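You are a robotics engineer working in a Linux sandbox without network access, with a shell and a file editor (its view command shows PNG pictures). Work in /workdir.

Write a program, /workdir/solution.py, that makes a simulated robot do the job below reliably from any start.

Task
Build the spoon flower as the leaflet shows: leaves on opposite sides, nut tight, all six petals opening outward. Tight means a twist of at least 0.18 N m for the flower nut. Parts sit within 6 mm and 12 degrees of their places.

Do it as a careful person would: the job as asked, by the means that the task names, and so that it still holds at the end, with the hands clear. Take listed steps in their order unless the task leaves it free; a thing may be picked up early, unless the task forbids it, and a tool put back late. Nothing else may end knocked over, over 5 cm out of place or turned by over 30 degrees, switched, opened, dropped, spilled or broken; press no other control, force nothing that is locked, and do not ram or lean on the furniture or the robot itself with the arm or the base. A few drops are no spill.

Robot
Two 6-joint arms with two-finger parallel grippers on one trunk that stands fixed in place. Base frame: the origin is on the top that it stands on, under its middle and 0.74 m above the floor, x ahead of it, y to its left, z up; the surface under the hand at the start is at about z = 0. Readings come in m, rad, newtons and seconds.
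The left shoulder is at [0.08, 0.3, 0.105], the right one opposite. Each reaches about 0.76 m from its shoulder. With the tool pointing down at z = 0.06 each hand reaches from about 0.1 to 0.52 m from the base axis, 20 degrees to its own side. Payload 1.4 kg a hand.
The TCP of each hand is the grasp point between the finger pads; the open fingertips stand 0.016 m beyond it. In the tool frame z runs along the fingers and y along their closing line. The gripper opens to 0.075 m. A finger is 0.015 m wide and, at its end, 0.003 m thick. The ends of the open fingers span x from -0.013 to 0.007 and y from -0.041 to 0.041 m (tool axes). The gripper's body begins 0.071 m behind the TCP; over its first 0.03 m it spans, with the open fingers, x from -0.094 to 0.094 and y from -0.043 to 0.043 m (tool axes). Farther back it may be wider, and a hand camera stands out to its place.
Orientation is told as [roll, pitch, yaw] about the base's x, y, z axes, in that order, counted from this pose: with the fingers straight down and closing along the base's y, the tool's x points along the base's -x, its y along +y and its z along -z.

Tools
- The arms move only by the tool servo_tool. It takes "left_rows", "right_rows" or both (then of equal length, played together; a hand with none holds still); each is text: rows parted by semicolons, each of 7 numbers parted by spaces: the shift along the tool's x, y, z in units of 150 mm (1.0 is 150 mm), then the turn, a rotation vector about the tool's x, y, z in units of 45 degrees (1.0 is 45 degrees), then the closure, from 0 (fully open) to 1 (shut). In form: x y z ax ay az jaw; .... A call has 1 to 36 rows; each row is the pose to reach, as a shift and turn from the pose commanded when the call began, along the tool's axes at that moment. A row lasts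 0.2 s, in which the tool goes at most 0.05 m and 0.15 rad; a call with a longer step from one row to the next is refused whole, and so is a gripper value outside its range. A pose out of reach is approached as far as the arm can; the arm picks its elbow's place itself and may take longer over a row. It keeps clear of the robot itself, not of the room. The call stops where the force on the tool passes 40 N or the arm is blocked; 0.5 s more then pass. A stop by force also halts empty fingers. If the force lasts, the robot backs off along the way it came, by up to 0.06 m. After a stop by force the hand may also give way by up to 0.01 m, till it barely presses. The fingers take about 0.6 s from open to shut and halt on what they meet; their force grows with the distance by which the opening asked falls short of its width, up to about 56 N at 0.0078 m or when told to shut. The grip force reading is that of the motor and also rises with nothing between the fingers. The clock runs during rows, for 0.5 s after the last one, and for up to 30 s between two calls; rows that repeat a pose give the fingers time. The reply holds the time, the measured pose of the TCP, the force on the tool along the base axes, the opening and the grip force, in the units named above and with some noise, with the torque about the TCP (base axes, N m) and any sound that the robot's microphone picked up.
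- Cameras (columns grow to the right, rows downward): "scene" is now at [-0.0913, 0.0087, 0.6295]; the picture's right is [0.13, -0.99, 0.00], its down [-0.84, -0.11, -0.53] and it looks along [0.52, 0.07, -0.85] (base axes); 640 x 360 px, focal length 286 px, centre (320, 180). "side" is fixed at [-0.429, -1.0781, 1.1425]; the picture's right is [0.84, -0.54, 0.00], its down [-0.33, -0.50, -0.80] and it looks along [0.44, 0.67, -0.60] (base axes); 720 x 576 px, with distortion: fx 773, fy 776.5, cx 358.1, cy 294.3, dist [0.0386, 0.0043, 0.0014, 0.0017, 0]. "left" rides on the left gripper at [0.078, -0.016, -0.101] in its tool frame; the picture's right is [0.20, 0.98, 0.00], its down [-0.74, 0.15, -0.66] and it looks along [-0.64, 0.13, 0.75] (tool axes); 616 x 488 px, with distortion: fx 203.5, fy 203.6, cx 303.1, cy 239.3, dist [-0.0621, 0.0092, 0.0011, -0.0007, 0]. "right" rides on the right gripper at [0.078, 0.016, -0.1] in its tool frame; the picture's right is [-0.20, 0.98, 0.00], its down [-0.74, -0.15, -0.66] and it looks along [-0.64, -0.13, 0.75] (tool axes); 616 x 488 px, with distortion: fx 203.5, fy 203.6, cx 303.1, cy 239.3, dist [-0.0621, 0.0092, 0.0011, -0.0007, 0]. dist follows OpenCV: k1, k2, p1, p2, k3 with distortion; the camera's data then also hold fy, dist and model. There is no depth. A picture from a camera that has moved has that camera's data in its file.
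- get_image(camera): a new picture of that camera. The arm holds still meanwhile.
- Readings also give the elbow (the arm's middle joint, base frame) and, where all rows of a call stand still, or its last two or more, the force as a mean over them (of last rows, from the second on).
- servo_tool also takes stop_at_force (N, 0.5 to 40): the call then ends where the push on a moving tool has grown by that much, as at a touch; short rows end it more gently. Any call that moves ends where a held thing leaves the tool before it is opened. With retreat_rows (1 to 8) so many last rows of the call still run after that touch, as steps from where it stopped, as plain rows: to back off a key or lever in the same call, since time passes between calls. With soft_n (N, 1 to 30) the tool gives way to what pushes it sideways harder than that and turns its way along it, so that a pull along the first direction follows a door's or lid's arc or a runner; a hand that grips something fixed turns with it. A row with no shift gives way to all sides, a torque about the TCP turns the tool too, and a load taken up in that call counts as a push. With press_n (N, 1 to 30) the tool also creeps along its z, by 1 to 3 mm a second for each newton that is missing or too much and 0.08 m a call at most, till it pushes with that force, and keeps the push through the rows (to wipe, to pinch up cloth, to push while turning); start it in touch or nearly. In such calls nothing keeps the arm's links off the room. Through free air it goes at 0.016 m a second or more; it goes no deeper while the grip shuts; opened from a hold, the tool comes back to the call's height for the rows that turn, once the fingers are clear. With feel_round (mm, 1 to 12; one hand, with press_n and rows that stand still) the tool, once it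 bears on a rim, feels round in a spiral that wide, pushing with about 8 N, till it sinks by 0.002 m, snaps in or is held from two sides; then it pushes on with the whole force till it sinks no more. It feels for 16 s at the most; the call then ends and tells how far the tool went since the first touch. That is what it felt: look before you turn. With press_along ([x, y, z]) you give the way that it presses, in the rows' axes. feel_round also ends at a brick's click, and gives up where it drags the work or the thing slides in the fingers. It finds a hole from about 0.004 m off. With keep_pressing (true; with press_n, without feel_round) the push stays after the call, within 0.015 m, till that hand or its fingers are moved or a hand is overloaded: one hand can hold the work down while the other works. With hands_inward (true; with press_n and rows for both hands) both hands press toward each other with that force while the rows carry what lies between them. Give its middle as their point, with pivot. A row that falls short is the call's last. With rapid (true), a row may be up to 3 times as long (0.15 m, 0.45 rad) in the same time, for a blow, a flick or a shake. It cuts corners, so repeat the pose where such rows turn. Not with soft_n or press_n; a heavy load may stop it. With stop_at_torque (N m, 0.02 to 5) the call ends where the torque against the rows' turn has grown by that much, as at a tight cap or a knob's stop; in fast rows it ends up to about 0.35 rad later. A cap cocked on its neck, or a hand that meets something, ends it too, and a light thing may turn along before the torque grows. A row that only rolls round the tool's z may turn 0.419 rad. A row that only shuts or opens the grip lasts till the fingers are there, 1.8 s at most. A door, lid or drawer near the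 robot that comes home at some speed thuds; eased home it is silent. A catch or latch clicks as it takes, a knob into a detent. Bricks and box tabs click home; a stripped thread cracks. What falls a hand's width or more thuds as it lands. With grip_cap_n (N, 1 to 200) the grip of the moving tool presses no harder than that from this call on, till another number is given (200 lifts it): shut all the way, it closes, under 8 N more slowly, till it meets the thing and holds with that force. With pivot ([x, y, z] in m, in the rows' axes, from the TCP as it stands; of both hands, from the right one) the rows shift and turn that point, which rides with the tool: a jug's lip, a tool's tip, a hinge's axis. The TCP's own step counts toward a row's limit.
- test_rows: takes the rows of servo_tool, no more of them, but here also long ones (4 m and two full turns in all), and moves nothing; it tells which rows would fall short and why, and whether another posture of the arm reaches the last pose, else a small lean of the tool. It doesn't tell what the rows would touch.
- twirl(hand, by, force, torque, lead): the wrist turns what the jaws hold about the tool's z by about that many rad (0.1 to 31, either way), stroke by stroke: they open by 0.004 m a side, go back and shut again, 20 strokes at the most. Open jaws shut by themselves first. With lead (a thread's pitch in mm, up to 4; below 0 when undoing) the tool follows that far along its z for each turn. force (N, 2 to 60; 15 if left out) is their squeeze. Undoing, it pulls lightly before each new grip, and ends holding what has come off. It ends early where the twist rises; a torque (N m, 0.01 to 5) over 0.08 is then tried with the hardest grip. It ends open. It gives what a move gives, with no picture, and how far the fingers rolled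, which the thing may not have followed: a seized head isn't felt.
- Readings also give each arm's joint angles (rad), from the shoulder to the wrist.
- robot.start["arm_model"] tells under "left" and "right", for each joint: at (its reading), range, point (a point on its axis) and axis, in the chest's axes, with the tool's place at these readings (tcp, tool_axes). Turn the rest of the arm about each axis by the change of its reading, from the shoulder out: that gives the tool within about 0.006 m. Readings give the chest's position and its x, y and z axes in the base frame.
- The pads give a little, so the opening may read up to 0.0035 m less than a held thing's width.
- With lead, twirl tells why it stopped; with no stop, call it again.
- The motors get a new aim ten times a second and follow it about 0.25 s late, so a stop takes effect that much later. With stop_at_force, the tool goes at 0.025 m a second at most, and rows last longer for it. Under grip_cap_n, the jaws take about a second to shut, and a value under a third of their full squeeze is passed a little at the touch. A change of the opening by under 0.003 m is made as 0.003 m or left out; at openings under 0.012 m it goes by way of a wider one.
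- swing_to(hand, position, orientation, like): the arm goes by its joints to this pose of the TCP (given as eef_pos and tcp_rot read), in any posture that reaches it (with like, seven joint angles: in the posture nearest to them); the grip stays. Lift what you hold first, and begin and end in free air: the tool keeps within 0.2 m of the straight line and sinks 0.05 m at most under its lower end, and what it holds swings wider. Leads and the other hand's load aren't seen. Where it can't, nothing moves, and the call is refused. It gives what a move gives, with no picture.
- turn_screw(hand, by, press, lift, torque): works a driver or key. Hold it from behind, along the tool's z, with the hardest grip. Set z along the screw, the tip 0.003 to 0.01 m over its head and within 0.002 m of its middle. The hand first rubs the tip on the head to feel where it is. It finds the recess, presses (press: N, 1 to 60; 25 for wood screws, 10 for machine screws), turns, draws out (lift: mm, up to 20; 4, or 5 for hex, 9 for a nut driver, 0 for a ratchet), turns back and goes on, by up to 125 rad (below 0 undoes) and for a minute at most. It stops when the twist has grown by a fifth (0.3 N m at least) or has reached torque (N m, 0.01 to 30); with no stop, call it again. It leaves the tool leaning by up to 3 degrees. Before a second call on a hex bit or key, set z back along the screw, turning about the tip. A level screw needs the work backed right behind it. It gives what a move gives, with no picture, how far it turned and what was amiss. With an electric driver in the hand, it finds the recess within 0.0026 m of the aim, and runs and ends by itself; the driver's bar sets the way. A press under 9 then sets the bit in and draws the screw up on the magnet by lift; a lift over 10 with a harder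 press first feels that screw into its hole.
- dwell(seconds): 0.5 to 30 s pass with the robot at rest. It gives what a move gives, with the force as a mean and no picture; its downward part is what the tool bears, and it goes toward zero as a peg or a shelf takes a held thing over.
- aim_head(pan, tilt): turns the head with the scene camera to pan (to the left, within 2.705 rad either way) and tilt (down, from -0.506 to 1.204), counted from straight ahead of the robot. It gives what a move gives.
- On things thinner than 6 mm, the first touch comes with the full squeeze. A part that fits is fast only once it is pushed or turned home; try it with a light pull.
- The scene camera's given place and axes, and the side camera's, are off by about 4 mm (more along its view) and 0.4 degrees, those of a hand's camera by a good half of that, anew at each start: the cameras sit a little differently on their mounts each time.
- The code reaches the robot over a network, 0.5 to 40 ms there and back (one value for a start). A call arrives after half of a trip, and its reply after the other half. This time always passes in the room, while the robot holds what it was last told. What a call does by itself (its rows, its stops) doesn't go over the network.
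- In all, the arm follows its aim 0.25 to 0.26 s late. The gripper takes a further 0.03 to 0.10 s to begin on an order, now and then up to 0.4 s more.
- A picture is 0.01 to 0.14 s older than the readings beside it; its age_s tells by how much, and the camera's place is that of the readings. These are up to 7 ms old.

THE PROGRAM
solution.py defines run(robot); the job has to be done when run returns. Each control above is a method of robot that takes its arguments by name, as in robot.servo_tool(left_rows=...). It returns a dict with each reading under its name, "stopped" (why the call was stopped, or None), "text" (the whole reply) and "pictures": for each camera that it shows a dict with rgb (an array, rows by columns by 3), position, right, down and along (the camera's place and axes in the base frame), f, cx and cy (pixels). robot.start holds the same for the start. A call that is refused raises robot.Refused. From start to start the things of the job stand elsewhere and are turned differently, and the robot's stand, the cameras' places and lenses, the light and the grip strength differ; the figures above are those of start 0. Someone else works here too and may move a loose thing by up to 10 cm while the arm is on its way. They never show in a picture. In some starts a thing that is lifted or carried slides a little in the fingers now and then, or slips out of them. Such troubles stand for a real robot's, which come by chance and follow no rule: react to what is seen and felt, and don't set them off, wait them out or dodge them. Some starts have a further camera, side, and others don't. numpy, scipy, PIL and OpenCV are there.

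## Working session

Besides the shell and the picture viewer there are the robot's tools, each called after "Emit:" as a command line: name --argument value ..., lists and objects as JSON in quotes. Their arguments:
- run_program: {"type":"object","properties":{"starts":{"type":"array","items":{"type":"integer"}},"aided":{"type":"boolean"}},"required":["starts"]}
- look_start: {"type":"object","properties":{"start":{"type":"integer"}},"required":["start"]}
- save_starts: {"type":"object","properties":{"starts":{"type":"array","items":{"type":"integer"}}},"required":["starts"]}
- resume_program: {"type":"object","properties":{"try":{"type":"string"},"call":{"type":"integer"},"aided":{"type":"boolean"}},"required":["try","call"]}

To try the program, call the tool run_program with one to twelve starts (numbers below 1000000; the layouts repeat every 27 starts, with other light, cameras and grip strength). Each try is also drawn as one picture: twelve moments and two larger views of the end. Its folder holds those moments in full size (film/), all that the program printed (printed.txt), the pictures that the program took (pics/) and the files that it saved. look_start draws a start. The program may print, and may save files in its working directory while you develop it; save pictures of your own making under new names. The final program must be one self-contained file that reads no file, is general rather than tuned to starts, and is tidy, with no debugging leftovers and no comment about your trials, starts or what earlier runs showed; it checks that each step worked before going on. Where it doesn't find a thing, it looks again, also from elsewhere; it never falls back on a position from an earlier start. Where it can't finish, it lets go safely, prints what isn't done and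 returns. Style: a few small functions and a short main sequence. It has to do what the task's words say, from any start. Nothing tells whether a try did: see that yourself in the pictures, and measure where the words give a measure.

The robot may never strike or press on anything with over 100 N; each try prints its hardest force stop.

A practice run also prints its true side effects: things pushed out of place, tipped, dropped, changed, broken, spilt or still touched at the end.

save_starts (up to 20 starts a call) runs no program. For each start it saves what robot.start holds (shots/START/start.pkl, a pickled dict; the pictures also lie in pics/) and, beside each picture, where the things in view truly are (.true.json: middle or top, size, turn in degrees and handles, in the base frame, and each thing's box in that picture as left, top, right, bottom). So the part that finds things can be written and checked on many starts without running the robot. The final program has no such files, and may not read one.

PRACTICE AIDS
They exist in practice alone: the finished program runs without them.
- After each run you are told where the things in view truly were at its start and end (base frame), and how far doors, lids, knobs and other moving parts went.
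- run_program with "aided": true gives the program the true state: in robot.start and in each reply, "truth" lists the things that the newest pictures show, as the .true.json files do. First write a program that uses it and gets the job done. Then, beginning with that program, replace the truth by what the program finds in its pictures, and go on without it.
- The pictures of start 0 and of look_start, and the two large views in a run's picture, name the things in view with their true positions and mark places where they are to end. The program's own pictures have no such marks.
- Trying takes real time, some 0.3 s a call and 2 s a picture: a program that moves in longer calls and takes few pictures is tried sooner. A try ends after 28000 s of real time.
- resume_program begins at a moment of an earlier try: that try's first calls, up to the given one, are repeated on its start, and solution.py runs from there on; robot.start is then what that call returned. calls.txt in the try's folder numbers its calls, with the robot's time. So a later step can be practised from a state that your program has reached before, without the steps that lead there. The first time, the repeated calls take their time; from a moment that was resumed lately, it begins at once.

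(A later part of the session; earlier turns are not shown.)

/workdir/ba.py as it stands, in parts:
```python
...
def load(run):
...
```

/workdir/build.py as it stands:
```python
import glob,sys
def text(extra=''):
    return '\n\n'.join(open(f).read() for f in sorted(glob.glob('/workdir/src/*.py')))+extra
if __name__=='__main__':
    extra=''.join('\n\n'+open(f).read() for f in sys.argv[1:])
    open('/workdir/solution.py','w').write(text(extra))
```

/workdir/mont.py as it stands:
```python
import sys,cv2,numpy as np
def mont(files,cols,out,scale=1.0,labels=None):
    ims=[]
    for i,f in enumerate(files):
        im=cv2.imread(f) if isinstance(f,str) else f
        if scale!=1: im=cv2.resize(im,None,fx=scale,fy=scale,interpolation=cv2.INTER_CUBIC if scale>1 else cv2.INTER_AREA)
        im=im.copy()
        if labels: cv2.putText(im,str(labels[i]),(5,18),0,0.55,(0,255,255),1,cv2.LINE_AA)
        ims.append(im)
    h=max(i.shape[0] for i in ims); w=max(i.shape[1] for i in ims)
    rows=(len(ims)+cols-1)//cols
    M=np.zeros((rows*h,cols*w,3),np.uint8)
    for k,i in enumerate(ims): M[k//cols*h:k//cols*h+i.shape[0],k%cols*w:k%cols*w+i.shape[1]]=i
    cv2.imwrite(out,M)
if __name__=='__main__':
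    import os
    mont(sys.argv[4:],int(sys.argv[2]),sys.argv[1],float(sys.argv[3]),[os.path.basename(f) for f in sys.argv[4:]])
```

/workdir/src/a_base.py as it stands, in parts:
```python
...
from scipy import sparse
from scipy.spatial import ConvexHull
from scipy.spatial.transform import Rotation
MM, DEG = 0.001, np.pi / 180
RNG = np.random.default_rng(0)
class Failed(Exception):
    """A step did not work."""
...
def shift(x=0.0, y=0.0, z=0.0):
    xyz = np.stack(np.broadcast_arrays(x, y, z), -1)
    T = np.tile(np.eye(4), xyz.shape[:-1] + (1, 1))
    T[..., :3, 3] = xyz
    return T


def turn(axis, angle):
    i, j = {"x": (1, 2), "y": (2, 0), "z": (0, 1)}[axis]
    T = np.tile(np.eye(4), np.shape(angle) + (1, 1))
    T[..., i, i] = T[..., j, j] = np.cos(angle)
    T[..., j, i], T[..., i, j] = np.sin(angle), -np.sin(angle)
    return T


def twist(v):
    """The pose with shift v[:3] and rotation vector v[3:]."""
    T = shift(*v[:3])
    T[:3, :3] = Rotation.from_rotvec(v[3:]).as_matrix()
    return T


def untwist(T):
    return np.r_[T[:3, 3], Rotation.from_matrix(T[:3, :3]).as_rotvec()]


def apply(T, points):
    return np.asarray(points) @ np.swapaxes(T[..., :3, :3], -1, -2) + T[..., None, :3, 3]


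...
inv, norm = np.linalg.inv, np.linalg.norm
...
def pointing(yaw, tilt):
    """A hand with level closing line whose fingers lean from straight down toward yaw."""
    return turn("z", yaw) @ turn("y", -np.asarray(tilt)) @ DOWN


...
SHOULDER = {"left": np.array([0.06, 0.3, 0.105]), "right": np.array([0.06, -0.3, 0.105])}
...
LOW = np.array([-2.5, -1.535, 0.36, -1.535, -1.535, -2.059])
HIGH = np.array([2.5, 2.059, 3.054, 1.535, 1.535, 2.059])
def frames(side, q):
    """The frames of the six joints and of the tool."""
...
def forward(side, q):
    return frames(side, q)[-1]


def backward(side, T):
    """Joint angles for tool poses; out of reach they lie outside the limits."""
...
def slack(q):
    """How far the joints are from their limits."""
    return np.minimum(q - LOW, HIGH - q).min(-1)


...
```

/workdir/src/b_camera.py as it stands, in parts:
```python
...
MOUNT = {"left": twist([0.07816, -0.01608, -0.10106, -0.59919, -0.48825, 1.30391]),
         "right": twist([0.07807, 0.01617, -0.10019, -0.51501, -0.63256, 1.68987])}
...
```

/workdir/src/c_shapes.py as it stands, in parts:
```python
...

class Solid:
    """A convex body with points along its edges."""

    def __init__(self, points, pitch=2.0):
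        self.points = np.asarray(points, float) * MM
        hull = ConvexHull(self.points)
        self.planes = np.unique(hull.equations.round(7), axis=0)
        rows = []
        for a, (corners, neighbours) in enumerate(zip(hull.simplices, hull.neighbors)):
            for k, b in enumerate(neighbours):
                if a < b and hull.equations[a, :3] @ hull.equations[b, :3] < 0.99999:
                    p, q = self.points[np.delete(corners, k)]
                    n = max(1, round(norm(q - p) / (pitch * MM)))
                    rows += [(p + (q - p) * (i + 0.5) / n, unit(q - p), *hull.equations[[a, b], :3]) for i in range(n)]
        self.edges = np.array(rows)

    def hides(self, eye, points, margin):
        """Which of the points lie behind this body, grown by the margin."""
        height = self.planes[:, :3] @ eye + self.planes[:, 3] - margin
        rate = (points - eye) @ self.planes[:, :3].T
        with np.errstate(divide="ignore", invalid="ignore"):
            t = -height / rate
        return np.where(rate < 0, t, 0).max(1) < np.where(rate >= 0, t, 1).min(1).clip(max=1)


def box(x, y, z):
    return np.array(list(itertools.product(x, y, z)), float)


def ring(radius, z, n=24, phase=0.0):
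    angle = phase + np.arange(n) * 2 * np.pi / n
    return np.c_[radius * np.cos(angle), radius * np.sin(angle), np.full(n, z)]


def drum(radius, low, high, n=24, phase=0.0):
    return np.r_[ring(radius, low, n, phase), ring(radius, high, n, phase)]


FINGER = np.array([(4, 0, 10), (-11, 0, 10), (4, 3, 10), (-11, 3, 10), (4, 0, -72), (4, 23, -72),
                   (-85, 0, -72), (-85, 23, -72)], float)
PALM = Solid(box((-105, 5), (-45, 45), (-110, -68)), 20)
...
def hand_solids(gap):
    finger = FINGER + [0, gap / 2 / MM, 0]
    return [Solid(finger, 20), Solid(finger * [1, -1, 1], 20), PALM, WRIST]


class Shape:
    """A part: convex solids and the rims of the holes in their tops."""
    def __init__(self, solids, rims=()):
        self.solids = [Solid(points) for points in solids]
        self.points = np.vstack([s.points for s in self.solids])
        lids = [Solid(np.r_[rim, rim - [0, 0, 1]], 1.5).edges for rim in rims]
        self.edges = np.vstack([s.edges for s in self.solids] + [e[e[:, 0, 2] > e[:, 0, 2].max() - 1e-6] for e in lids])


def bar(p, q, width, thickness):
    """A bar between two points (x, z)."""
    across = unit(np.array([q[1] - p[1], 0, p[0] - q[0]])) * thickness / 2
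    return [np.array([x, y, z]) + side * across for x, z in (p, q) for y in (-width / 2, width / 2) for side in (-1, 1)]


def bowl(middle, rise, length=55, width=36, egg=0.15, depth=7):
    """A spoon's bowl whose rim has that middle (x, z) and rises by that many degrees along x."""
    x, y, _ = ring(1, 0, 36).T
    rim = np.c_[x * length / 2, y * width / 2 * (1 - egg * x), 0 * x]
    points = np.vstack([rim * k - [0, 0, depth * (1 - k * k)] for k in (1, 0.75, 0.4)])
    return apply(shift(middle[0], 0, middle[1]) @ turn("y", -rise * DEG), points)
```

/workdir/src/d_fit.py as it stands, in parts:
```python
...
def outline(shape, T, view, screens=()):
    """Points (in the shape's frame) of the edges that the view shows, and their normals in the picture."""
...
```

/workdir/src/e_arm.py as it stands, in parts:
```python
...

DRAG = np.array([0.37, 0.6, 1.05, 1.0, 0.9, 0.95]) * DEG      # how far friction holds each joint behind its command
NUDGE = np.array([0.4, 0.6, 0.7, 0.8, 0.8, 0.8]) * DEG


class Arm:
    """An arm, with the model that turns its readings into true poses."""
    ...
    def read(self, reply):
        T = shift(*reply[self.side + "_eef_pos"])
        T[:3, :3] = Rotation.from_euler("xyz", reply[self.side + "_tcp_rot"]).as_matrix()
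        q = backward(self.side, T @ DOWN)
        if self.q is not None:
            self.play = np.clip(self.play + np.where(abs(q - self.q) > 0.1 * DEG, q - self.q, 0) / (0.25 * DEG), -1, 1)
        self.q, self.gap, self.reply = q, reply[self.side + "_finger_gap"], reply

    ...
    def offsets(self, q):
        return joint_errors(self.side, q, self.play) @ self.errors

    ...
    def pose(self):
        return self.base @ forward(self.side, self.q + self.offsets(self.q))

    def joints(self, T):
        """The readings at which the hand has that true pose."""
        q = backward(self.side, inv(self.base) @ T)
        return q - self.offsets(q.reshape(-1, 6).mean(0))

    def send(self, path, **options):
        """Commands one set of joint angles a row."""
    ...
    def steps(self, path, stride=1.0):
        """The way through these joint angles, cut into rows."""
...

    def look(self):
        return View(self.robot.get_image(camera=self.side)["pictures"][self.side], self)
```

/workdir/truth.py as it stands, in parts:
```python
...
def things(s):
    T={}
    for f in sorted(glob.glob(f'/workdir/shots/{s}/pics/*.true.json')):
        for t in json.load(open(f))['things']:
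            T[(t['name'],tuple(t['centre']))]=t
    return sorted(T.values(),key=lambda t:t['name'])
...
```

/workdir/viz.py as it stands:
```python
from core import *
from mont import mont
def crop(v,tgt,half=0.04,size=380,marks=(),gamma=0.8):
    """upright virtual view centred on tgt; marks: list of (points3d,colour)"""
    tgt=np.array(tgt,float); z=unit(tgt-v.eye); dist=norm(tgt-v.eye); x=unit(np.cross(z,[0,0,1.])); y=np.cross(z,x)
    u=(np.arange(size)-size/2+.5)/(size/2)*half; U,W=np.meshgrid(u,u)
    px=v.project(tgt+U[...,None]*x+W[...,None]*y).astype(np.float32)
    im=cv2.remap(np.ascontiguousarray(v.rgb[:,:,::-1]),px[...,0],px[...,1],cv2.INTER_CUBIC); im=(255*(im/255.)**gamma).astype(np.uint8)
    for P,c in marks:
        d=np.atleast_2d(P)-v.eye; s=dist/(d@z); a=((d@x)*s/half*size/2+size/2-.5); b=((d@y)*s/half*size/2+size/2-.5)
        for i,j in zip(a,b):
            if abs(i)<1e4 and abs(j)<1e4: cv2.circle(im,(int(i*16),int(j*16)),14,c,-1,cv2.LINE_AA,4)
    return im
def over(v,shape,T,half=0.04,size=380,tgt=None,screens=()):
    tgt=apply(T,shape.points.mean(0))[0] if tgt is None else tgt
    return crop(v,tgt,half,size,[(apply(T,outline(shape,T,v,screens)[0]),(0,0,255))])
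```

View /workdir/v/a.png

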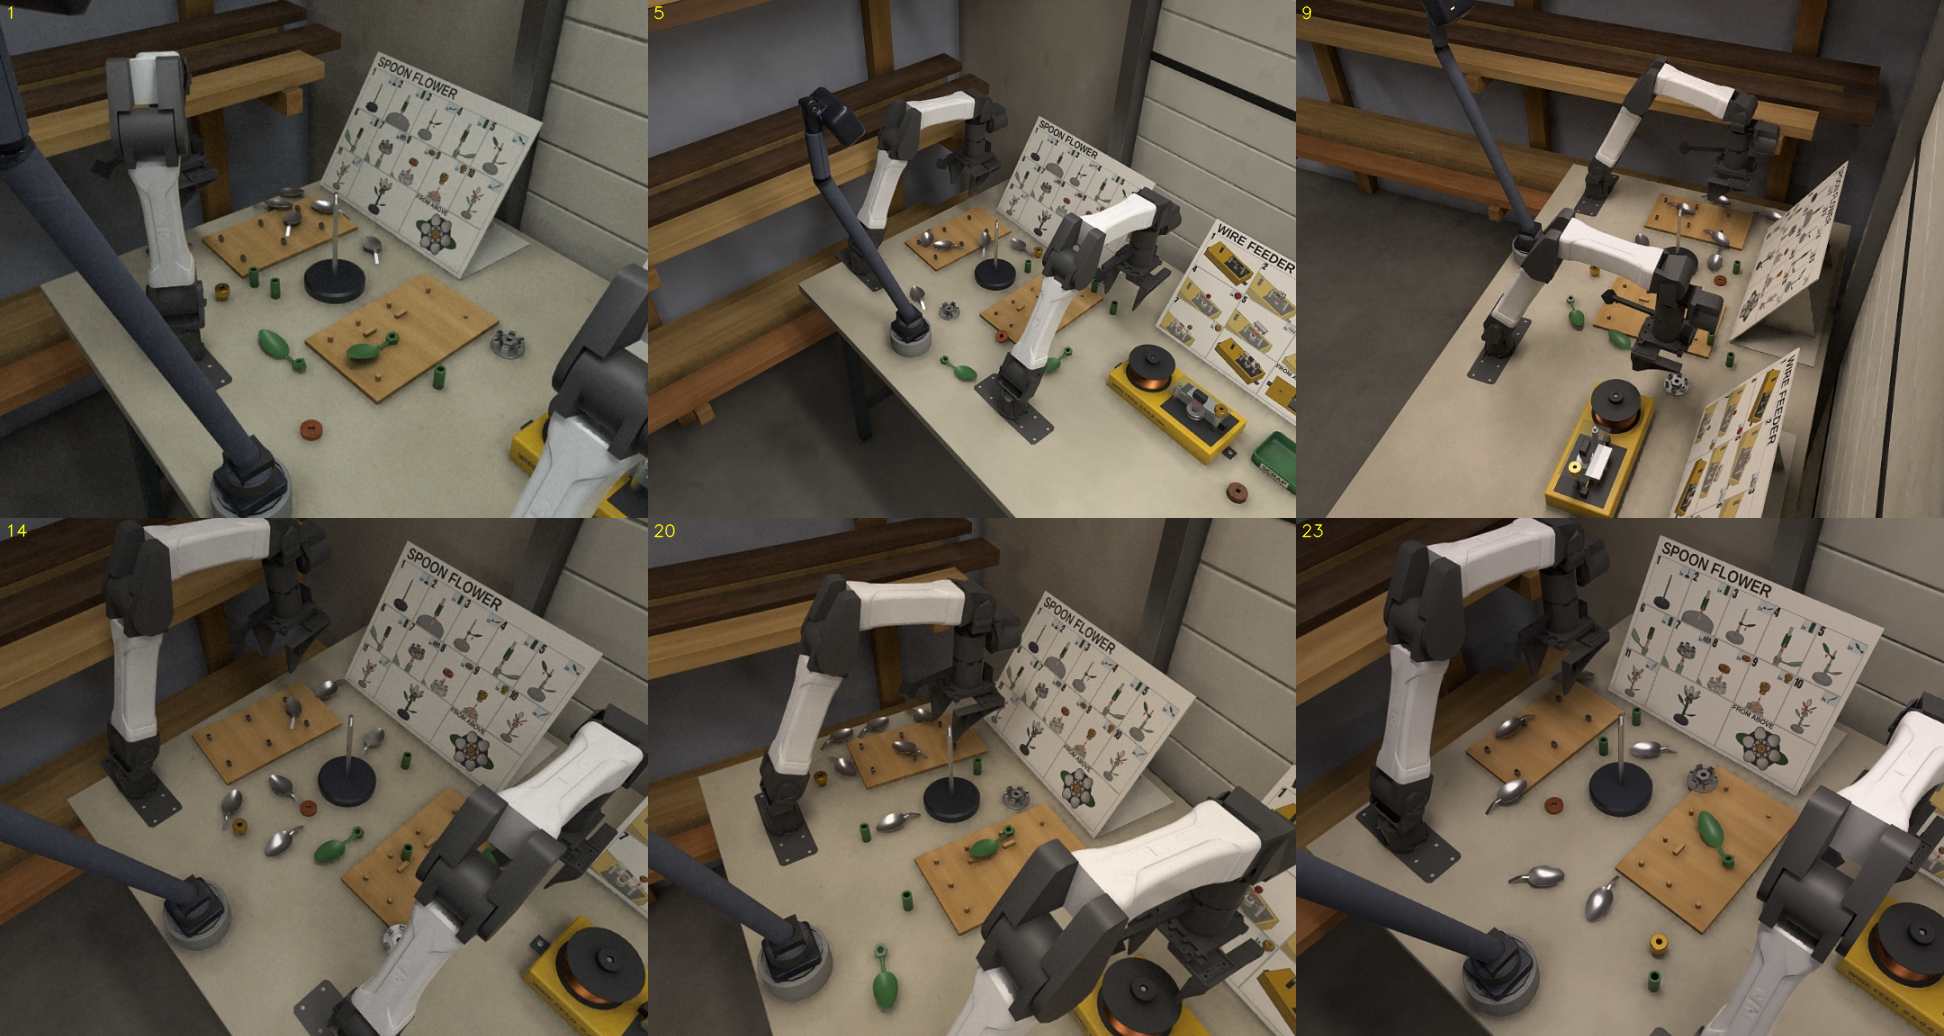

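```bash
cd /workdir && python3 - <<'E'
t=open('src/c_shapes.py').read()
t=t.replace('''        self.edges = np.vstack([s.edges''','''        self.skin = np.vstack([s.skin() for s in self.solids])
        self.edges = np.vstack([s.edges''')
t=t.replace('''    def hides(self, eye''','''    def skin(self, pitch=2.5 * MM):
        """Points all over the surface."""
        points = []
        for corners in self.points[ConvexHull(self.points).simplices]:
            n = int(norm(corners - np.roll(corners, 1, 0), axis=1).max() / pitch) + 1
            points.append(np.array([(i, j, n - i - j) for i in range(n + 1) for j in range(n + 1 - i)]) / n @ corners)
        return thin(np.vstack(points), pitch)

    def hides(self, eye''')
t=t.replace('''class Solid:''','''def thin(points, pitch):
    return points[np.unique(np.round(points / pitch), axis=0, return_index=True)[1]]


class Solid:''')
t+='''

def hexagon(radius, low, high):
    """A six-sided prism with a flat toward x."""
    return drum(radius, low, high, 6, np.pi / 6)


def six(points):
    return list(apply(turn("z", np.arange(6) * np.pi / 3), points))


SHAPES = {
    "stand": Shape([drum(55, 0, 16, 48), hexagon(4.65, 16, 169), np.r_[drum(3.9, 169, 188), ring(3, 189)]]),
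    "sleeve": Shape([drum(8, 0, 36)], [ring(5.2, 36)]),
    "leaf": Shape([hexagon(10.4, 0, 12), bar((9, 3), (32.5, 15), 6, 3), bowl((59, 29), 32.6, 62, 36, 0.18)],
                  [ring(4.8, 12, 6, np.pi / 6)]),
    "holder": Shape([drum(26, 0, 4.3, 36), hexagon(12.5, 4, 18)] + six(box((17.4, 23.6), (-5, 5), (4, 18))),
                    [ring(4.8, 18, 6, np.pi / 6)] + six(box((19.3, 21.7), (-3.2, 3.2), (18,)))),
    "disc": Shape([drum(15, 0, 8, 36)], [ring(4.5, 8)]),
    "nut": Shape([drum(7.8, 0, 13), np.r_[drum(12.5, 14, 25), drum(11.5, 13, 26)]], [ring(4, 26)]),
    "petal": Shape([box((-1.1, 1.1), (-3, 3), (0, 24)), bar((0, 24), (7.2, 33.2), 6, 2), bowl((23.9, 53.3), 51.2, 57, 37)]),
}
'''
open('src/c_shapes.py','w').write(t)
t=open('src/a_base.py').read().replace('import ConvexHull','import ConvexHull, cKDTree'); open('src/a_base.py','w').write(t)
t=open('src/e_arm.py').read()
t=t.replace('''DRAG = np.array([0.37, 0.6, 1.05, 1.0, 0.9, 0.95]) * DEG      # how far friction holds each joint behind its command
NUDGE = np.array([0.4, 0.6, 0.7, 0.8, 0.8, 0.8]) * DEG
''','''WIGGLE = np.array([0.4, 0.6, -0.7, 0.8, 0.8, 0.8]) * DEG   # twice this, to and fro, just frees the joints from friction
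''')
t=t.replace('''    def look(self):''','''    def travel(self, path, stride=1.0):
        self.send(self.steps(path, stride))

    def wiggle(self, path, strength=2.3, fade=4):
        """Follows the path with a slight tremble, which frees the joints from friction and then dies away."""
        sizes = np.r_[np.full(len(path), strength), np.linspace(strength, 1.4, fade + 1)[1:], 0]
        path = np.array(list(path) + [path[-1]] * (fade + 1))
        self.send(path - self.bias + np.outer(sizes * (-1) ** np.arange(len(sizes)), WIGGLE), rapid=True)

    def settle(self, T, within=0.6 * MM, tries=3):
        """Brings the hand, in free air, exactly to a pose nearby."""
        for _ in range(tries):
            q = self.joints(T)
            self.wiggle(self.steps([q], 0.3), 3.1, 10)
            self.bias = np.clip(self.bias + 0.4 * (self.q - q), -0.5 * DEG, 0.5 * DEG)
            if norm((self.pose - T)[:3, 3]) < within:
                break

    def glide(self, start, end, step=2 * MM, strength=2.3):
        """Moves the hand slowly along a straight line."""
        move = untwist(inv(start) @ end)
        n = max(2, int(np.ceil(max(norm(move[:3]) / step, norm(move[3:]) / (15 * step)))))
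        self.wiggle(self.joints(np.array([start @ twist(move * (i + 1) / n) for i in range(n)])), strength)

    def grip(self, gap, force=200):
        """Opens the fingers to that gap, or for 0 shuts them with that force."""
        self.jaw = float(np.clip(1 - gap / 0.075, 0, 1))
        self.send([backward(self.side, self.command)] * (2 if gap else 6), grip_cap_n=force)

    def look(self):''')
open('src/e_arm.py','w').write(t)
E
cat > src/f_room.py <<'E'
# ---------------------------------------------------------------- keeping clear of things

def chain(p, q, radius, n):
    """Balls (x, y, z, radius) along a line, from millimetres."""
    return np.c_[np.linspace(p, q, n), np.full(n, radius)] * MM


def finger_balls():
    balls = []
    for z in (8.5, 4, -2, -9, -18, -30, -44, -60):
        radius, back = 1.5 + (10 - z) * 0.122, -11 - (10 - z) * 0.9
        balls.append(chain((4 - radius, radius, z), (back + radius, radius, z), radius, 5))
    return np.vstack(balls)


FINGER_BALLS = finger_balls()
HAND_BALLS = np.vstack([chain((-16, y, -90), (-86, y, -90), 25, 4) for y in (-25, 0, 25)]
                       + [chain((-44, 0, -125), (-44, 0, -170), 35, 2), chain((0, 0, -130), (70, 0, -130), 14, 4)])
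LENS_BALL = np.array([[92, 20, -120, 24]]) * MM
LINK_BALLS = {1: chain((0, 0, 60), (0, 0, 264), 42, 5), 2: np.r_[chain((0, -18, 0), (0, 18, 0), 45, 2),
              chain((-60, 0, 50), (-60, 0, 245), 38, 5)], 3: chain((0, 0, 37), (0, 0, 74), 45, 2)}
POST = np.vstack([chain((0, 0, 10), (0, 0, 50), 50, 2), chain((0, 0, 80), (-120, 0, 450), 30, 10)])


def carry(T, balls):
    centres = apply(T, balls[:, :3])
    return np.concatenate([centres, np.broadcast_to(balls[:, 3:], centres.shape[:-1] + (1,))], -1)


def hand_balls(side, gap):
    finger = FINGER_BALLS + [0, gap / 2, 0, 0]
    return np.vstack([finger, finger * [1, -1, 1, 1], HAND_BALLS, LENS_BALL * [1, 1 if side == "right" else -1, 1, 1]])


def body(arm, q, gap):
    """Balls that cover the hand, and others that cover the arm."""
    F = frames(arm.side, q + arm.offsets(np.reshape(q, (-1, 6)).mean(0)))
    links = np.concatenate([carry(arm.base @ F[j], balls) for j, balls in LINK_BALLS.items()], -2)
    return carry(arm.base @ F[-1], hand_balls(arm.side, gap)), links


def apart(balls, others):
    """The least distance between two sets of balls."""
    centres = norm(balls[..., :, None, :3] - others[..., None, :, :3], axis=-1)
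    return (centres - balls[..., :, None, 3] - others[..., None, :, 3]).min((-1, -2))


class Space:
    """The free space of one arm, as things stand."""

    def __init__(self, arm, other, points, limits):
        self.arm, self.tree, self.limits = arm, cKDTree(points), limits
        bases = [chain(s / MM - [0, 0, 85], s / MM, 52, 3) for s in SHOULDER.values()]
        hand, links = body(other, other.q, other.gap)
        self.fixed, self.other = np.vstack([POST] + bases), np.vstack([hand[24::4], hand[-18:], links])

    def free(self, balls):
        """How far the balls are from the things and from the bench."""
        distance = self.tree.query(balls[..., :3], distance_upper_bound=0.09)[0]
        return (np.minimum(distance, balls[..., 2]) - balls[..., 3]).min(-1)

    def clearance(self, q, gap, load=None):
        """The room left at these joint angles; all but the fingers need 8 mm more."""
        hand, links = body(self.arm, q, gap)
        fingers, bulk = np.split(hand, [2 * len(FINGER_BALLS)], -2)
        outer = np.concatenate([fingers[..., ::10, :], bulk], -2)
        whole = np.concatenate([outer, links], -2)
        inside = np.minimum(whole[..., :3] - self.limits[0], self.limits[1] - whole[..., :3]).min(-1) - whole[..., 3]
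        room = [self.free(bulk), self.free(links), apart(outer, self.fixed), apart(outer, links[..., :5, :]),
                apart(links[..., 5:, :], self.fixed), apart(whole, self.other) - 10 * MM, inside.min(-1)]
        room = np.minimum(np.min(room, 0) - 8 * MM, self.free(fingers))
        if load is not None:
            room = np.minimum(room, self.free(carry(self.arm.base @ forward(self.arm.side, q), load)))
        return np.where(slack(q) > 0, room, -1)

    def passable(self, a, b, gap, load, ends):
        """Whether the way is clear by 15 mm, or near its ends by as much as they are."""
        q = np.linspace(a, b, 2 + int(abs(b - a).max() / 0.04))
        tips = forward(self.arm.side, q)[:, :3, 3]
        need = np.min([np.minimum(room - MM + 0.2 * norm(tips - at, axis=1), 15 * MM) for at, room in ends], 0)
        return all((self.clearance(q[k::4], gap, load) >= need[k::4]).all() for k in (2, 0, 1, 3) if k < len(q))

    def route(self, start, goal, gap, load=None):
        """Joint angles that lead to the goal, by way of places higher up where need be."""
        side, pair = self.arm.side, np.array([start, goal])
        ends = list(zip(forward(side, pair)[:, :3, 3], self.clearance(pair, gap, load)))
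        if self.passable(start, goal, gap, load, ends):
            return [goal]
        trees = [[[start]], [[goal]]]
        for attempt in range(400):
            grown, facing = trees[attempt % 2], trees[1 - attempt % 2]
            way = grown[RNG.integers(len(grown)) * RNG.integers(2)]
            T = forward(side, way[-1] + (facing[0][0] - way[-1]) * RNG.uniform(0, 0.5) * RNG.integers(2))
            q = backward(side, shift(*RNG.normal(0, 0.02 + attempt * 2e-4, 2), RNG.uniform(0.02, 0.2)) @ T)
            q = np.clip(q + RNG.normal(0, attempt * 1e-3, 6), LOW + 0.1, HIGH - 0.1)
            if self.passable(way[-1], q, gap, load, ends):
                grown.append(way + [q])
                for rest in sorted(facing, key=lambda w: len(w) + norm(w[-1] - q))[:4]:
                    if self.passable(q, rest[-1], gap, load, ends):
                        return (way + [q] + rest[::-1])[::1 - 2 * (attempt % 2)][1:]
        raise Failed(f"no free way for the {side} arm")
E
cat > xlib.py <<'E'
import sys,pickle,os,time; sys.path.insert(0,'/workdir')
from viz import over,crop
from mont import mont
np.set_printoptions(precision=2,suppress=True,linewidth=200)
CEN={k:(s.points.min(0)+s.points.max(0))/2 for k,s in SHAPES.items()}
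NAME={'stem sleeve':'sleeve','spoon leaf':'leaf','petal holder':'holder','centre disc':'disc','flower nut':'nut','spoon petal':'petal'}
def truth_pose(t):
    k=NAME[t['name']]; return k,shift(*t['centre'])@turn('z',t['yaw']*DEG)@turn('y',t['tilt']*DEG)@shift(*-CEN[k])
class X:
    def __init__(s,robot):
        s.robot=robot; s.L,s.R=Arm(robot,'left'),Arm(robot,'right'); err,W,P=pickle.load(open('/workdir/err25.pkl','rb'))
        for a in (s.L,s.R): a.errors=err[a.side]; a.base=W
        s.marks=P[(P[:,2]>0.05)&((P[:,0]>0.53)|(P[:,1]<-0.33))]; s.stand=shift(0.36,0.095,0)@turn('z',-np.pi/2); s.n=0; s.ims=[]; s.lab=[]
        s.parts=[truth_pose(t) for t in json_things()]; s.limits=np.array([[-0.3,-0.8,-1],[0.8,0.49,2]])
    def space(s,a,skip=None):
        pts=[s.marks,apply(s.stand,SHAPES['stand'].skin)]+[apply(T,SHAPES[k].skin) for k,T in s.parts if T is not skip]
        pts+=[shift(*c)[:3,3]+np.mgrid[-w:w:.005,-h:h:.005,0:.011:.01].reshape(3,-1).T for c,w,h in(((.37,.28,0),.135,.075),((.37,-.08,0),.14,.085))]
        return Space(a,s.R if a is s.L else s.L,np.vstack(pts),s.limits)
    def go(s,a,T,skip=None,load=None):
        sp=s.space(a,skip); q=a.joints(T); c=sp.clearance(q,a.gap,load)
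        if c<0: print('goal clearance',c,q/DEG)
        for w in sp.route(a.q,q,a.gap,load): a.travel([w])
    def near(s,k,xy): return min([T for n,T in s.parts if n==k],key=lambda T:norm(apply(T,CEN[k])[0,:2]-xy))
    def snap(s,a,tgt,label='',half=0.045,shapes=()):
        v=a.look(); s.truth=None
        s.ims.append(crop(v,tgt,half,300,[(apply(T,outline(SHAPES[k],T,v)[0]),(0,0,255)) for k,T in shapes])); s.lab.append(label); return v
    def tell(s,k,xy,label=''):
        tr=s.robot.get_image(camera='scene')['truth']; t=min([t for t in tr if NAME.get(t['name'],t['name'])==k],key=lambda t:norm(np.array(t['centre'][:len(xy)])-xy)); print(label,k,t['centre'],t['yaw'],t['tilt']); return t
    def done(s):
        if s.ims: mont(s.ims,6,'/workdir/v/a.png',1,s.lab)
    def observe(s,p,d=0.17,head=50,el=15):
        """right camera looks at p"""
        for dd in np.arange(d,0.5,0.02):
            u=np.array([np.cos(head*DEG)*np.cos(el*DEG),np.sin(head*DEG)*np.cos(el*DEG),-np.sin(el*DEG)]); T=pointing((head)*DEG,35*DEG); T[:3,3]=0
            T=shift(*(np.array(p)-u*dd-apply(T,MOUNT['right'][:3,3])[0]))@T
            if s.space(s.R).clearance(s.R.joints(T),0.075)>0.02: return s.go(s.R,T)
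def json_things():
    from truth import things
    return [t for t in things(25) if t['name'] in NAME]
def run(robot):
    x=X(robot)
    try: main(x,x.L,x.R)
    finally: x.done()
E
cat > x1.py <<'E'
def main(x,L,R):
    x.observe([0.27,0.0,0.02],0.2,50,20)
    L.grip(0.01)
    for tilt in (0,40):
        T=shift(0.22,0.26,0.04)@pointing(0,tilt*DEG) if tilt==0 else shift(0.26,0.17,0.04)@pointing(-50*DEG,tilt*DEG)
        x.go(L,T); L.settle(T)
        for z in (0.02,0.014,0.010,0.006,0.002):
            T2=T.copy(); T2[2,3]=z; L.glide(T,T2); T=T2; print(tilt,z,L.pose[:3,3]/MM,L.reply['left_contact_force'])
        L.glide(T,shift(z=0.05)@T,0.01)
    x.observe([0.36,0.095,0.19],0.22,55,5)
    S=x.near('sleeve',(0.304,-0.023)); G=shift(z=0.028)@shift(*S[:3,3])@pointing(-53*DEG,45*DEG)
    L.grip(0.035); x.go(L,shift(z=0.04)@G); L.settle(shift(z=0.04)@G); L.glide(shift(z=0.04)@G,G); x.snap(L,G[:3,3],'pre',shapes=[('sleeve',S)])
    L.grip(0,30); print('gap',L.gap,L.reply['left_finger_force']); H=inv(L.pose)@S
    L.glide(G,shift(z=0.05)@G,0.01); x.snap(L,L.pose[:3,3],'held',shapes=[('sleeve',L.pose@H)])
    A=shift(0.36,0.095,0.194)@turn('z',20*DEG)@shift(*-S[:3,3])@S@inv(H)
    x.parts=[p for p in x.parts if p[1] is not S]
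    x.go(L,shift(z=0.03)@A); L.glide(shift(z=0.03)@A,A); L.settle(A); tip=[0.36,0.095,0.19]
    for a in (L,R): x.snap(a,tip,'hover',shapes=[('sleeve',L.pose@H),('stand',x.stand)])
    for dz in (0.01,0.02,0.03,0.06,0.1):
        B=shift(z=-dz)@shift(0,0,0)@A if dz==0.01 else shift(z=-(dz-last))@B0
        L.glide(A if dz==0.01 else B0,B,0.002); B0=B; last=dz; print(dz,(L.pose-B)[:3,3]/MM,L.reply['left_contact_force'])
        if (L.pose-B)[2,3]>0.004: break
    for a in (L,R): x.snap(a,L.pose[:3,3],'low',0.08)
    L.grip(0.04); print(L.reply['text'][-150:]); x.robot.dwell(seconds=1); x.tell('sleeve',(0.36,0.095))
    L.glide(B,B@shift(z=-0.06),0.01); x.snap(R,[0.36,0.095,0.06],'end',0.08)
E
python3 build.py xlib.py x1.py
```

```text
(no output)
```

Emit:
run_program --starts '[25]' --aided true

```text
start 25: the program crashed; ended at 63 s after 30 calls; force stops 0; side effects: none; picture: runs/012_start25/film.png
truly, at the start (base frame, m): stem sleeve middle [0.086, 0.112, 0.018], turned 22.0 degrees; stem sleeve middle [0.141, 0.072, 0.018], turned -142.0 degrees; stem sleeve middle [0.304, -0.023, 0.028], turned 31.0 degrees; spoon leaf middle [0.197, 0.145, 0.012], turned 96.0 degrees; spoon leaf middle [0.434, -0.151, 0.022], turned 9.0 degrees; petal holder middle [0.315, -0.252, 0.009], turned -32.0 degrees; centre disc middle [0.519, -0.215, 0.004], turned -156.0 degrees; spoon petal middle [0.496, 0.159, 0.003], turned -26.0 degrees; spoon petal middle [0.246, 0.361, 0.007], turned 100.0 degrees; spoon petal middle [0.519, 0.287, 0.004], turned 118.0 degrees; spoon petal middle [0.389, 0.23, 0.011], turned 91.0 degrees; spoon petal middle [0.431, 0.383, 0.003], turned 166.0 degrees; spoon petal middle [0.452, 0.284, 0.013], turned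 -15.0 degrees; flower nut middle [0.462, 0.095, 0.013], turned -166.0 degrees; spool nut middle [0.38, -0.4, 0.098], turned -90.0 degrees; petal board middle [0.37, 0.28, 0.012], turned -90.0 degrees
truly, at the end (base frame, m): stem sleeve middle [0.086, 0.112, 0.018], turned 22.0 degrees; stem sleeve middle [0.141, 0.072, 0.018], turned -142.0 degrees; stem sleeve middle [0.304, -0.023, 0.028], turned 31.0 degrees; spoon leaf middle [0.197, 0.145, 0.012], turned 96.0 degrees; spoon leaf middle [0.434, -0.151, 0.022], turned 9.0 degrees; petal holder middle [0.315, -0.252, 0.009], turned -32.0 degrees; centre disc middle [0.519, -0.215, 0.004], turned -156.0 degrees; spoon petal middle [0.496, 0.159, 0.003], turned -26.0 degrees; spoon petal middle [0.246, 0.361, 0.007], turned 100.0 degrees; spoon petal middle [0.519, 0.287, 0.004], turned 118.0 degrees; spoon petal middle [0.389, 0.23, 0.011], turned 91.0 degrees; spoon petal middle [0.431, 0.383, 0.003], turned 166.0 degrees; spoon petal middle [0.452, 0.284, 0.013], turned -15.0 degrees; flower nut middle [0.462, 0.095, 0.013], turned -166.0 degrees; stem parts board middle [0.363, -0.072, 0.011], turned -92.0 degrees; flower stand middle [0.36, 0.095, 0.095], turned -90.0 degrees
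0 0.02 [221.34 259.23  21.44] [-0.1, 0.2, 0.3]
0 0.014 [221.13 259.5   15.75] [0.3, -0.3, 0.3]
0 0.01 [221.04 259.31  15.25] [2.7, -0.3, 7.3]
0 0.006 [220.92 259.41  14.83] [0.8, 0.0, 10.6]
0 0.002 [220.93 259.21  14.73] [0.7, 0.2, 14.6]
40 0.02 [260.12 169.69  20.82] [0.4, 0.6, 1.0]
40 0.014 [260.5  169.29  16.26] [-0.1, 0.0, 3.4]
40 0.01 [260.41 169.08  15.95] [-4.2, 3.9, 8.5]
40 0.006 [260.46 169.    15.24] [-6.6, 6.5, 15.0]
40 0.002 [259.67 169.38  13.39] [-9.7, 9.4, 18.7]
goal clearance -0.04443299432645975 [-52.26   1.86 122.1   10.16   2.49   2.32]
Traceback (most recent call last):
  File "solution.py", line 714, in run
    try: main(x,x.L,x.R)
         ~~~~^^^^^^^^^^^
  File "solution.py", line 729, in main
    L.grip(0.035); x.go(L,shift(z=0.04)@G); L.settle(shift(z=0.04)@G); L.glide(shift(z=0.04)@G,G); x.snap(L,G[:3,3],'pre',shapes=[('sleeve',S)])
                   ~~~~^^^^^^^^^^^^^^^^^^^
  File "solution.py", line 694, in go
    for w in sp.route(a.q,q,a.gap,load): a.travel([w])
                                         ~~~~~~~~^^^^^
  File "solution.py", line 538, in travel
    self.send(self.steps(path, stride))
    ~~~~~~~~~^^^^^^^^^^^^^^^^^^^^^^^^^^
  File "solution.py", line 524, in send
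    raise Failed(f"the {self.side} arm stopped: {reason}")
<run_path>.Failed: the left arm stopped: out of reach
```

```bash
cd /workdir
python3 - <<'E'
t=open('src/c_shapes.py').read()
t=t.replace('''FINGER = np.array([(4, 0, 10), (-11, 0, 10), (4, 3, 10), (-11, 3, 10), (4, 0, -72), (4, 23, -72),
                   (-85, 0, -72), (-85, 23, -72)], float)''','''FINGER = np.array([(6.5, 0, 16), (-8.5, 0, 16), (6.5, 3, 16), (-8.5, 3, 16), (6.5, 0, -70), (6.5, 23, -70),
                   (-85, 0, -70), (-85, 23, -70)], float)''')
open('src/c_shapes.py','w').write(t)
t=open('src/f_room.py').read()
t=t.replace('''    for z in (8.5, 4, -2, -9, -18, -30, -44, -60):
        radius, back = 1.5 + (10 - z) * 0.122, -11 - (10 - z) * 0.9
        balls.append(chain((4 - radius''','''    for z in (14.5, 10, 4, -3, -12, -24, -40, -58):
        radius, back = 1.5 + (16 - z) * 0.116, -8.5 - (16 - z) * 0.89
        balls.append(chain((6.5 - radius''')
open('src/f_room.py','w').write(t)
t=open('xlib.py').read()
t=t.replace("if c<0: print('goal clearance',c,q/DEG)","if c<-0.003: raise Failed(f'goal clearance {c} {q/DEG}')")
t=t.replace("    def observe(","    def park(s): s.go(s.R,shift(0.3,-0.36,0.25)@pointing(0,45*DEG))\n    def observe(")
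open('xlib.py','w').write(t)
E
cat > x1.py <<'E'
def main(x,L,R):
    x.park()
    S=x.near('sleeve',(0.304,-0.023)); G=shift(z=0.028)@shift(*S[:3,3])@pointing(-53*DEG,45*DEG)
    L.grip(0.035); x.go(L,shift(z=0.04)@G); L.settle(shift(z=0.04)@G); L.glide(shift(z=0.04)@G,G); x.snap(L,G[:3,3],'pre',shapes=[('sleeve',S)])
    L.grip(0,30); print('gap',L.gap,L.reply['left_finger_force']); H=inv(L.pose)@S
    L.glide(G,shift(z=0.05)@G,0.01); x.snap(L,L.pose[:3,3],'held',shapes=[('sleeve',L.pose@H)])
    A=shift(0.36,0.095,0.194)@turn('z',20*DEG)@shift(*-S[:3,3])@S@inv(H)
    x.parts=[p for p in x.parts if p[1] is not S]
    x.go(L,shift(z=0.03)@A); L.glide(shift(z=0.03)@A,A); L.settle(A); tip=[0.36,0.095,0.19]
    x.observe([0.36,0.095,0.19],0.2,55,5)
    for a in (L,R): x.snap(a,tip,'hover',shapes=[('sleeve',L.pose@H),('stand',x.stand)])
    SHAPES['hand']=Shape([s.points/MM for s in hand_solids(L.gap)])
    for a in (L,R):
        v=a.look(); v.arm=None; cv2.imwrite('/workdir/v/b_%s.png'%a.side,crop(v,apply(L.pose,[0,0,-0.03 if a is R else 0])[0],0.13 if a is R else 0.06,800,[(apply(L.pose,outline(SHAPES['hand'],L.pose,v)[0]),(0,0,255)),(apply(L.pose,hand_solids(L.gap)[0].points),(0,255,0))]))
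    B0=A
    for dz in (0.01,0.02,0.03,0.06,0.1):
        B=shift(z=-dz)@A
        L.glide(B0,B,0.002); B0=B; print(dz,(L.pose-B)[:3,3]/MM,L.reply['left_contact_force'])
        if (L.pose-B)[2,3]>0.004: break
    for a in (L,R): x.snap(a,L.pose[:3,3],'low',0.08)
    L.grip(0.04); print(L.reply['text'][-150:]); x.robot.dwell(seconds=1); x.tell('sleeve',(0.36,0.095))
    L.glide(B,B@shift(z=-0.06),0.01); x.snap(R,[0.36,0.095,0.06],'end',0.08)
E
python3 build.py xlib.py x1.py
```

```text
(no output)
```

Emit:
run_program --starts '[25]' --aided true

```text
start 25: the program ran to its end; ended at 76 s after 38 calls; force stops 0; side effects: none; picture: runs/013_start25/film.png
truly, at the start (base frame, m): stem sleeve middle [0.086, 0.112, 0.018], turned 22.0 degrees; stem sleeve middle [0.141, 0.072, 0.018], turned -142.0 degrees; stem sleeve middle [0.304, -0.023, 0.028], turned 31.0 degrees; spoon leaf middle [0.197, 0.145, 0.012], turned 96.0 degrees; spoon leaf middle [0.434, -0.151, 0.022], turned 9.0 degrees; petal holder middle [0.315, -0.252, 0.009], turned -32.0 degrees; centre disc middle [0.519, -0.215, 0.004], turned -156.0 degrees; spoon petal middle [0.496, 0.159, 0.003], turned -26.0 degrees; spoon petal middle [0.246, 0.361, 0.007], turned 100.0 degrees; spoon petal middle [0.519, 0.287, 0.004], turned 118.0 degrees; spoon petal middle [0.389, 0.23, 0.011], turned 91.0 degrees; spoon petal middle [0.431, 0.383, 0.003], turned 166.0 degrees; spoon petal middle [0.452, 0.284, 0.013], turned -15.0 degrees; flower nut middle [0.462, 0.095, 0.013], turned -166.0 degrees; spool nut middle [0.38, -0.4, 0.098], turned -90.0 degrees; petal board middle [0.37, 0.28, 0.012], turned -90.0 degrees
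truly, at the end (base frame, m): stem sleeve middle [0.086, 0.112, 0.018], turned 22.0 degrees; stem sleeve middle [0.141, 0.072, 0.018], turned -142.0 degrees; stem sleeve middle [0.36, 0.096, 0.038], turned 58.0 degrees; spoon leaf middle [0.197, 0.145, 0.012], turned 96.0 degrees; spoon leaf middle [0.434, -0.151, 0.022], turned 9.0 degrees; petal holder middle [0.315, -0.252, 0.009], turned -32.0 degrees; centre disc middle [0.519, -0.215, 0.004], turned -156.0 degrees; spoon petal middle [0.496, 0.159, 0.003], turned -26.0 degrees; spoon petal middle [0.246, 0.361, 0.007], turned 100.0 degrees; spoon petal middle [0.519, 0.287, 0.004], turned 118.0 degrees; spoon petal middle [0.389, 0.23, 0.011], turned 91.0 degrees; spoon petal middle [0.431, 0.383, 0.003], turned 166.0 degrees; spoon petal middle [0.452, 0.284, 0.013], turned -15.0 degrees; flower nut middle [0.462, 0.095, 0.013], turned -166.0 degrees; flower stand middle [0.36, 0.095, 0.095], turned -90.0 degrees; stem parts board middle [0.363, -0.072, 0.011], turned -92.0 degrees
gap 0.0149 27.5
0.01 [0.16 0.11 0.16] [1.4, -0.3, 1.1]
0.02 [-0.36  0.47  0.25] [1.3, -0.7, 0.3]
0.03 [-0.58 -0.09  0.83] [2.0, -0.8, 0.7]
0.06 [-0.31  0.14  0.11] [0.8, 0.2, -0.3]
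0.1 [-0.57  0.51  3.51] [-0.6, 1.2, 0.2]
 [2.094, -2.094]
chest position: [0.0002, 0.0001, 0.105]
chest axes: [[1.0, 0.0, 0.0], [0.0, 1.0, 0.0], [0.0, 0.0, 1.0]]
head pan, tilt: [0.01, 1.052]
 sleeve [0.36, 0.096, 0.038] 58.0 0
```

```bash
cd /workdir && python3 -c "
import cv2,numpy as np
a=cv2.imread('v/a.png'); b=np.hstack([cv2.imread('v/b_left.png'),cv2.imread('v/b_right.png')]); b=np.pad(b,((0,0),(0,200),(0,0))); cv2.imwrite('v/c.png',np.vstack([a,b]))"
```

```text
(no output)
```

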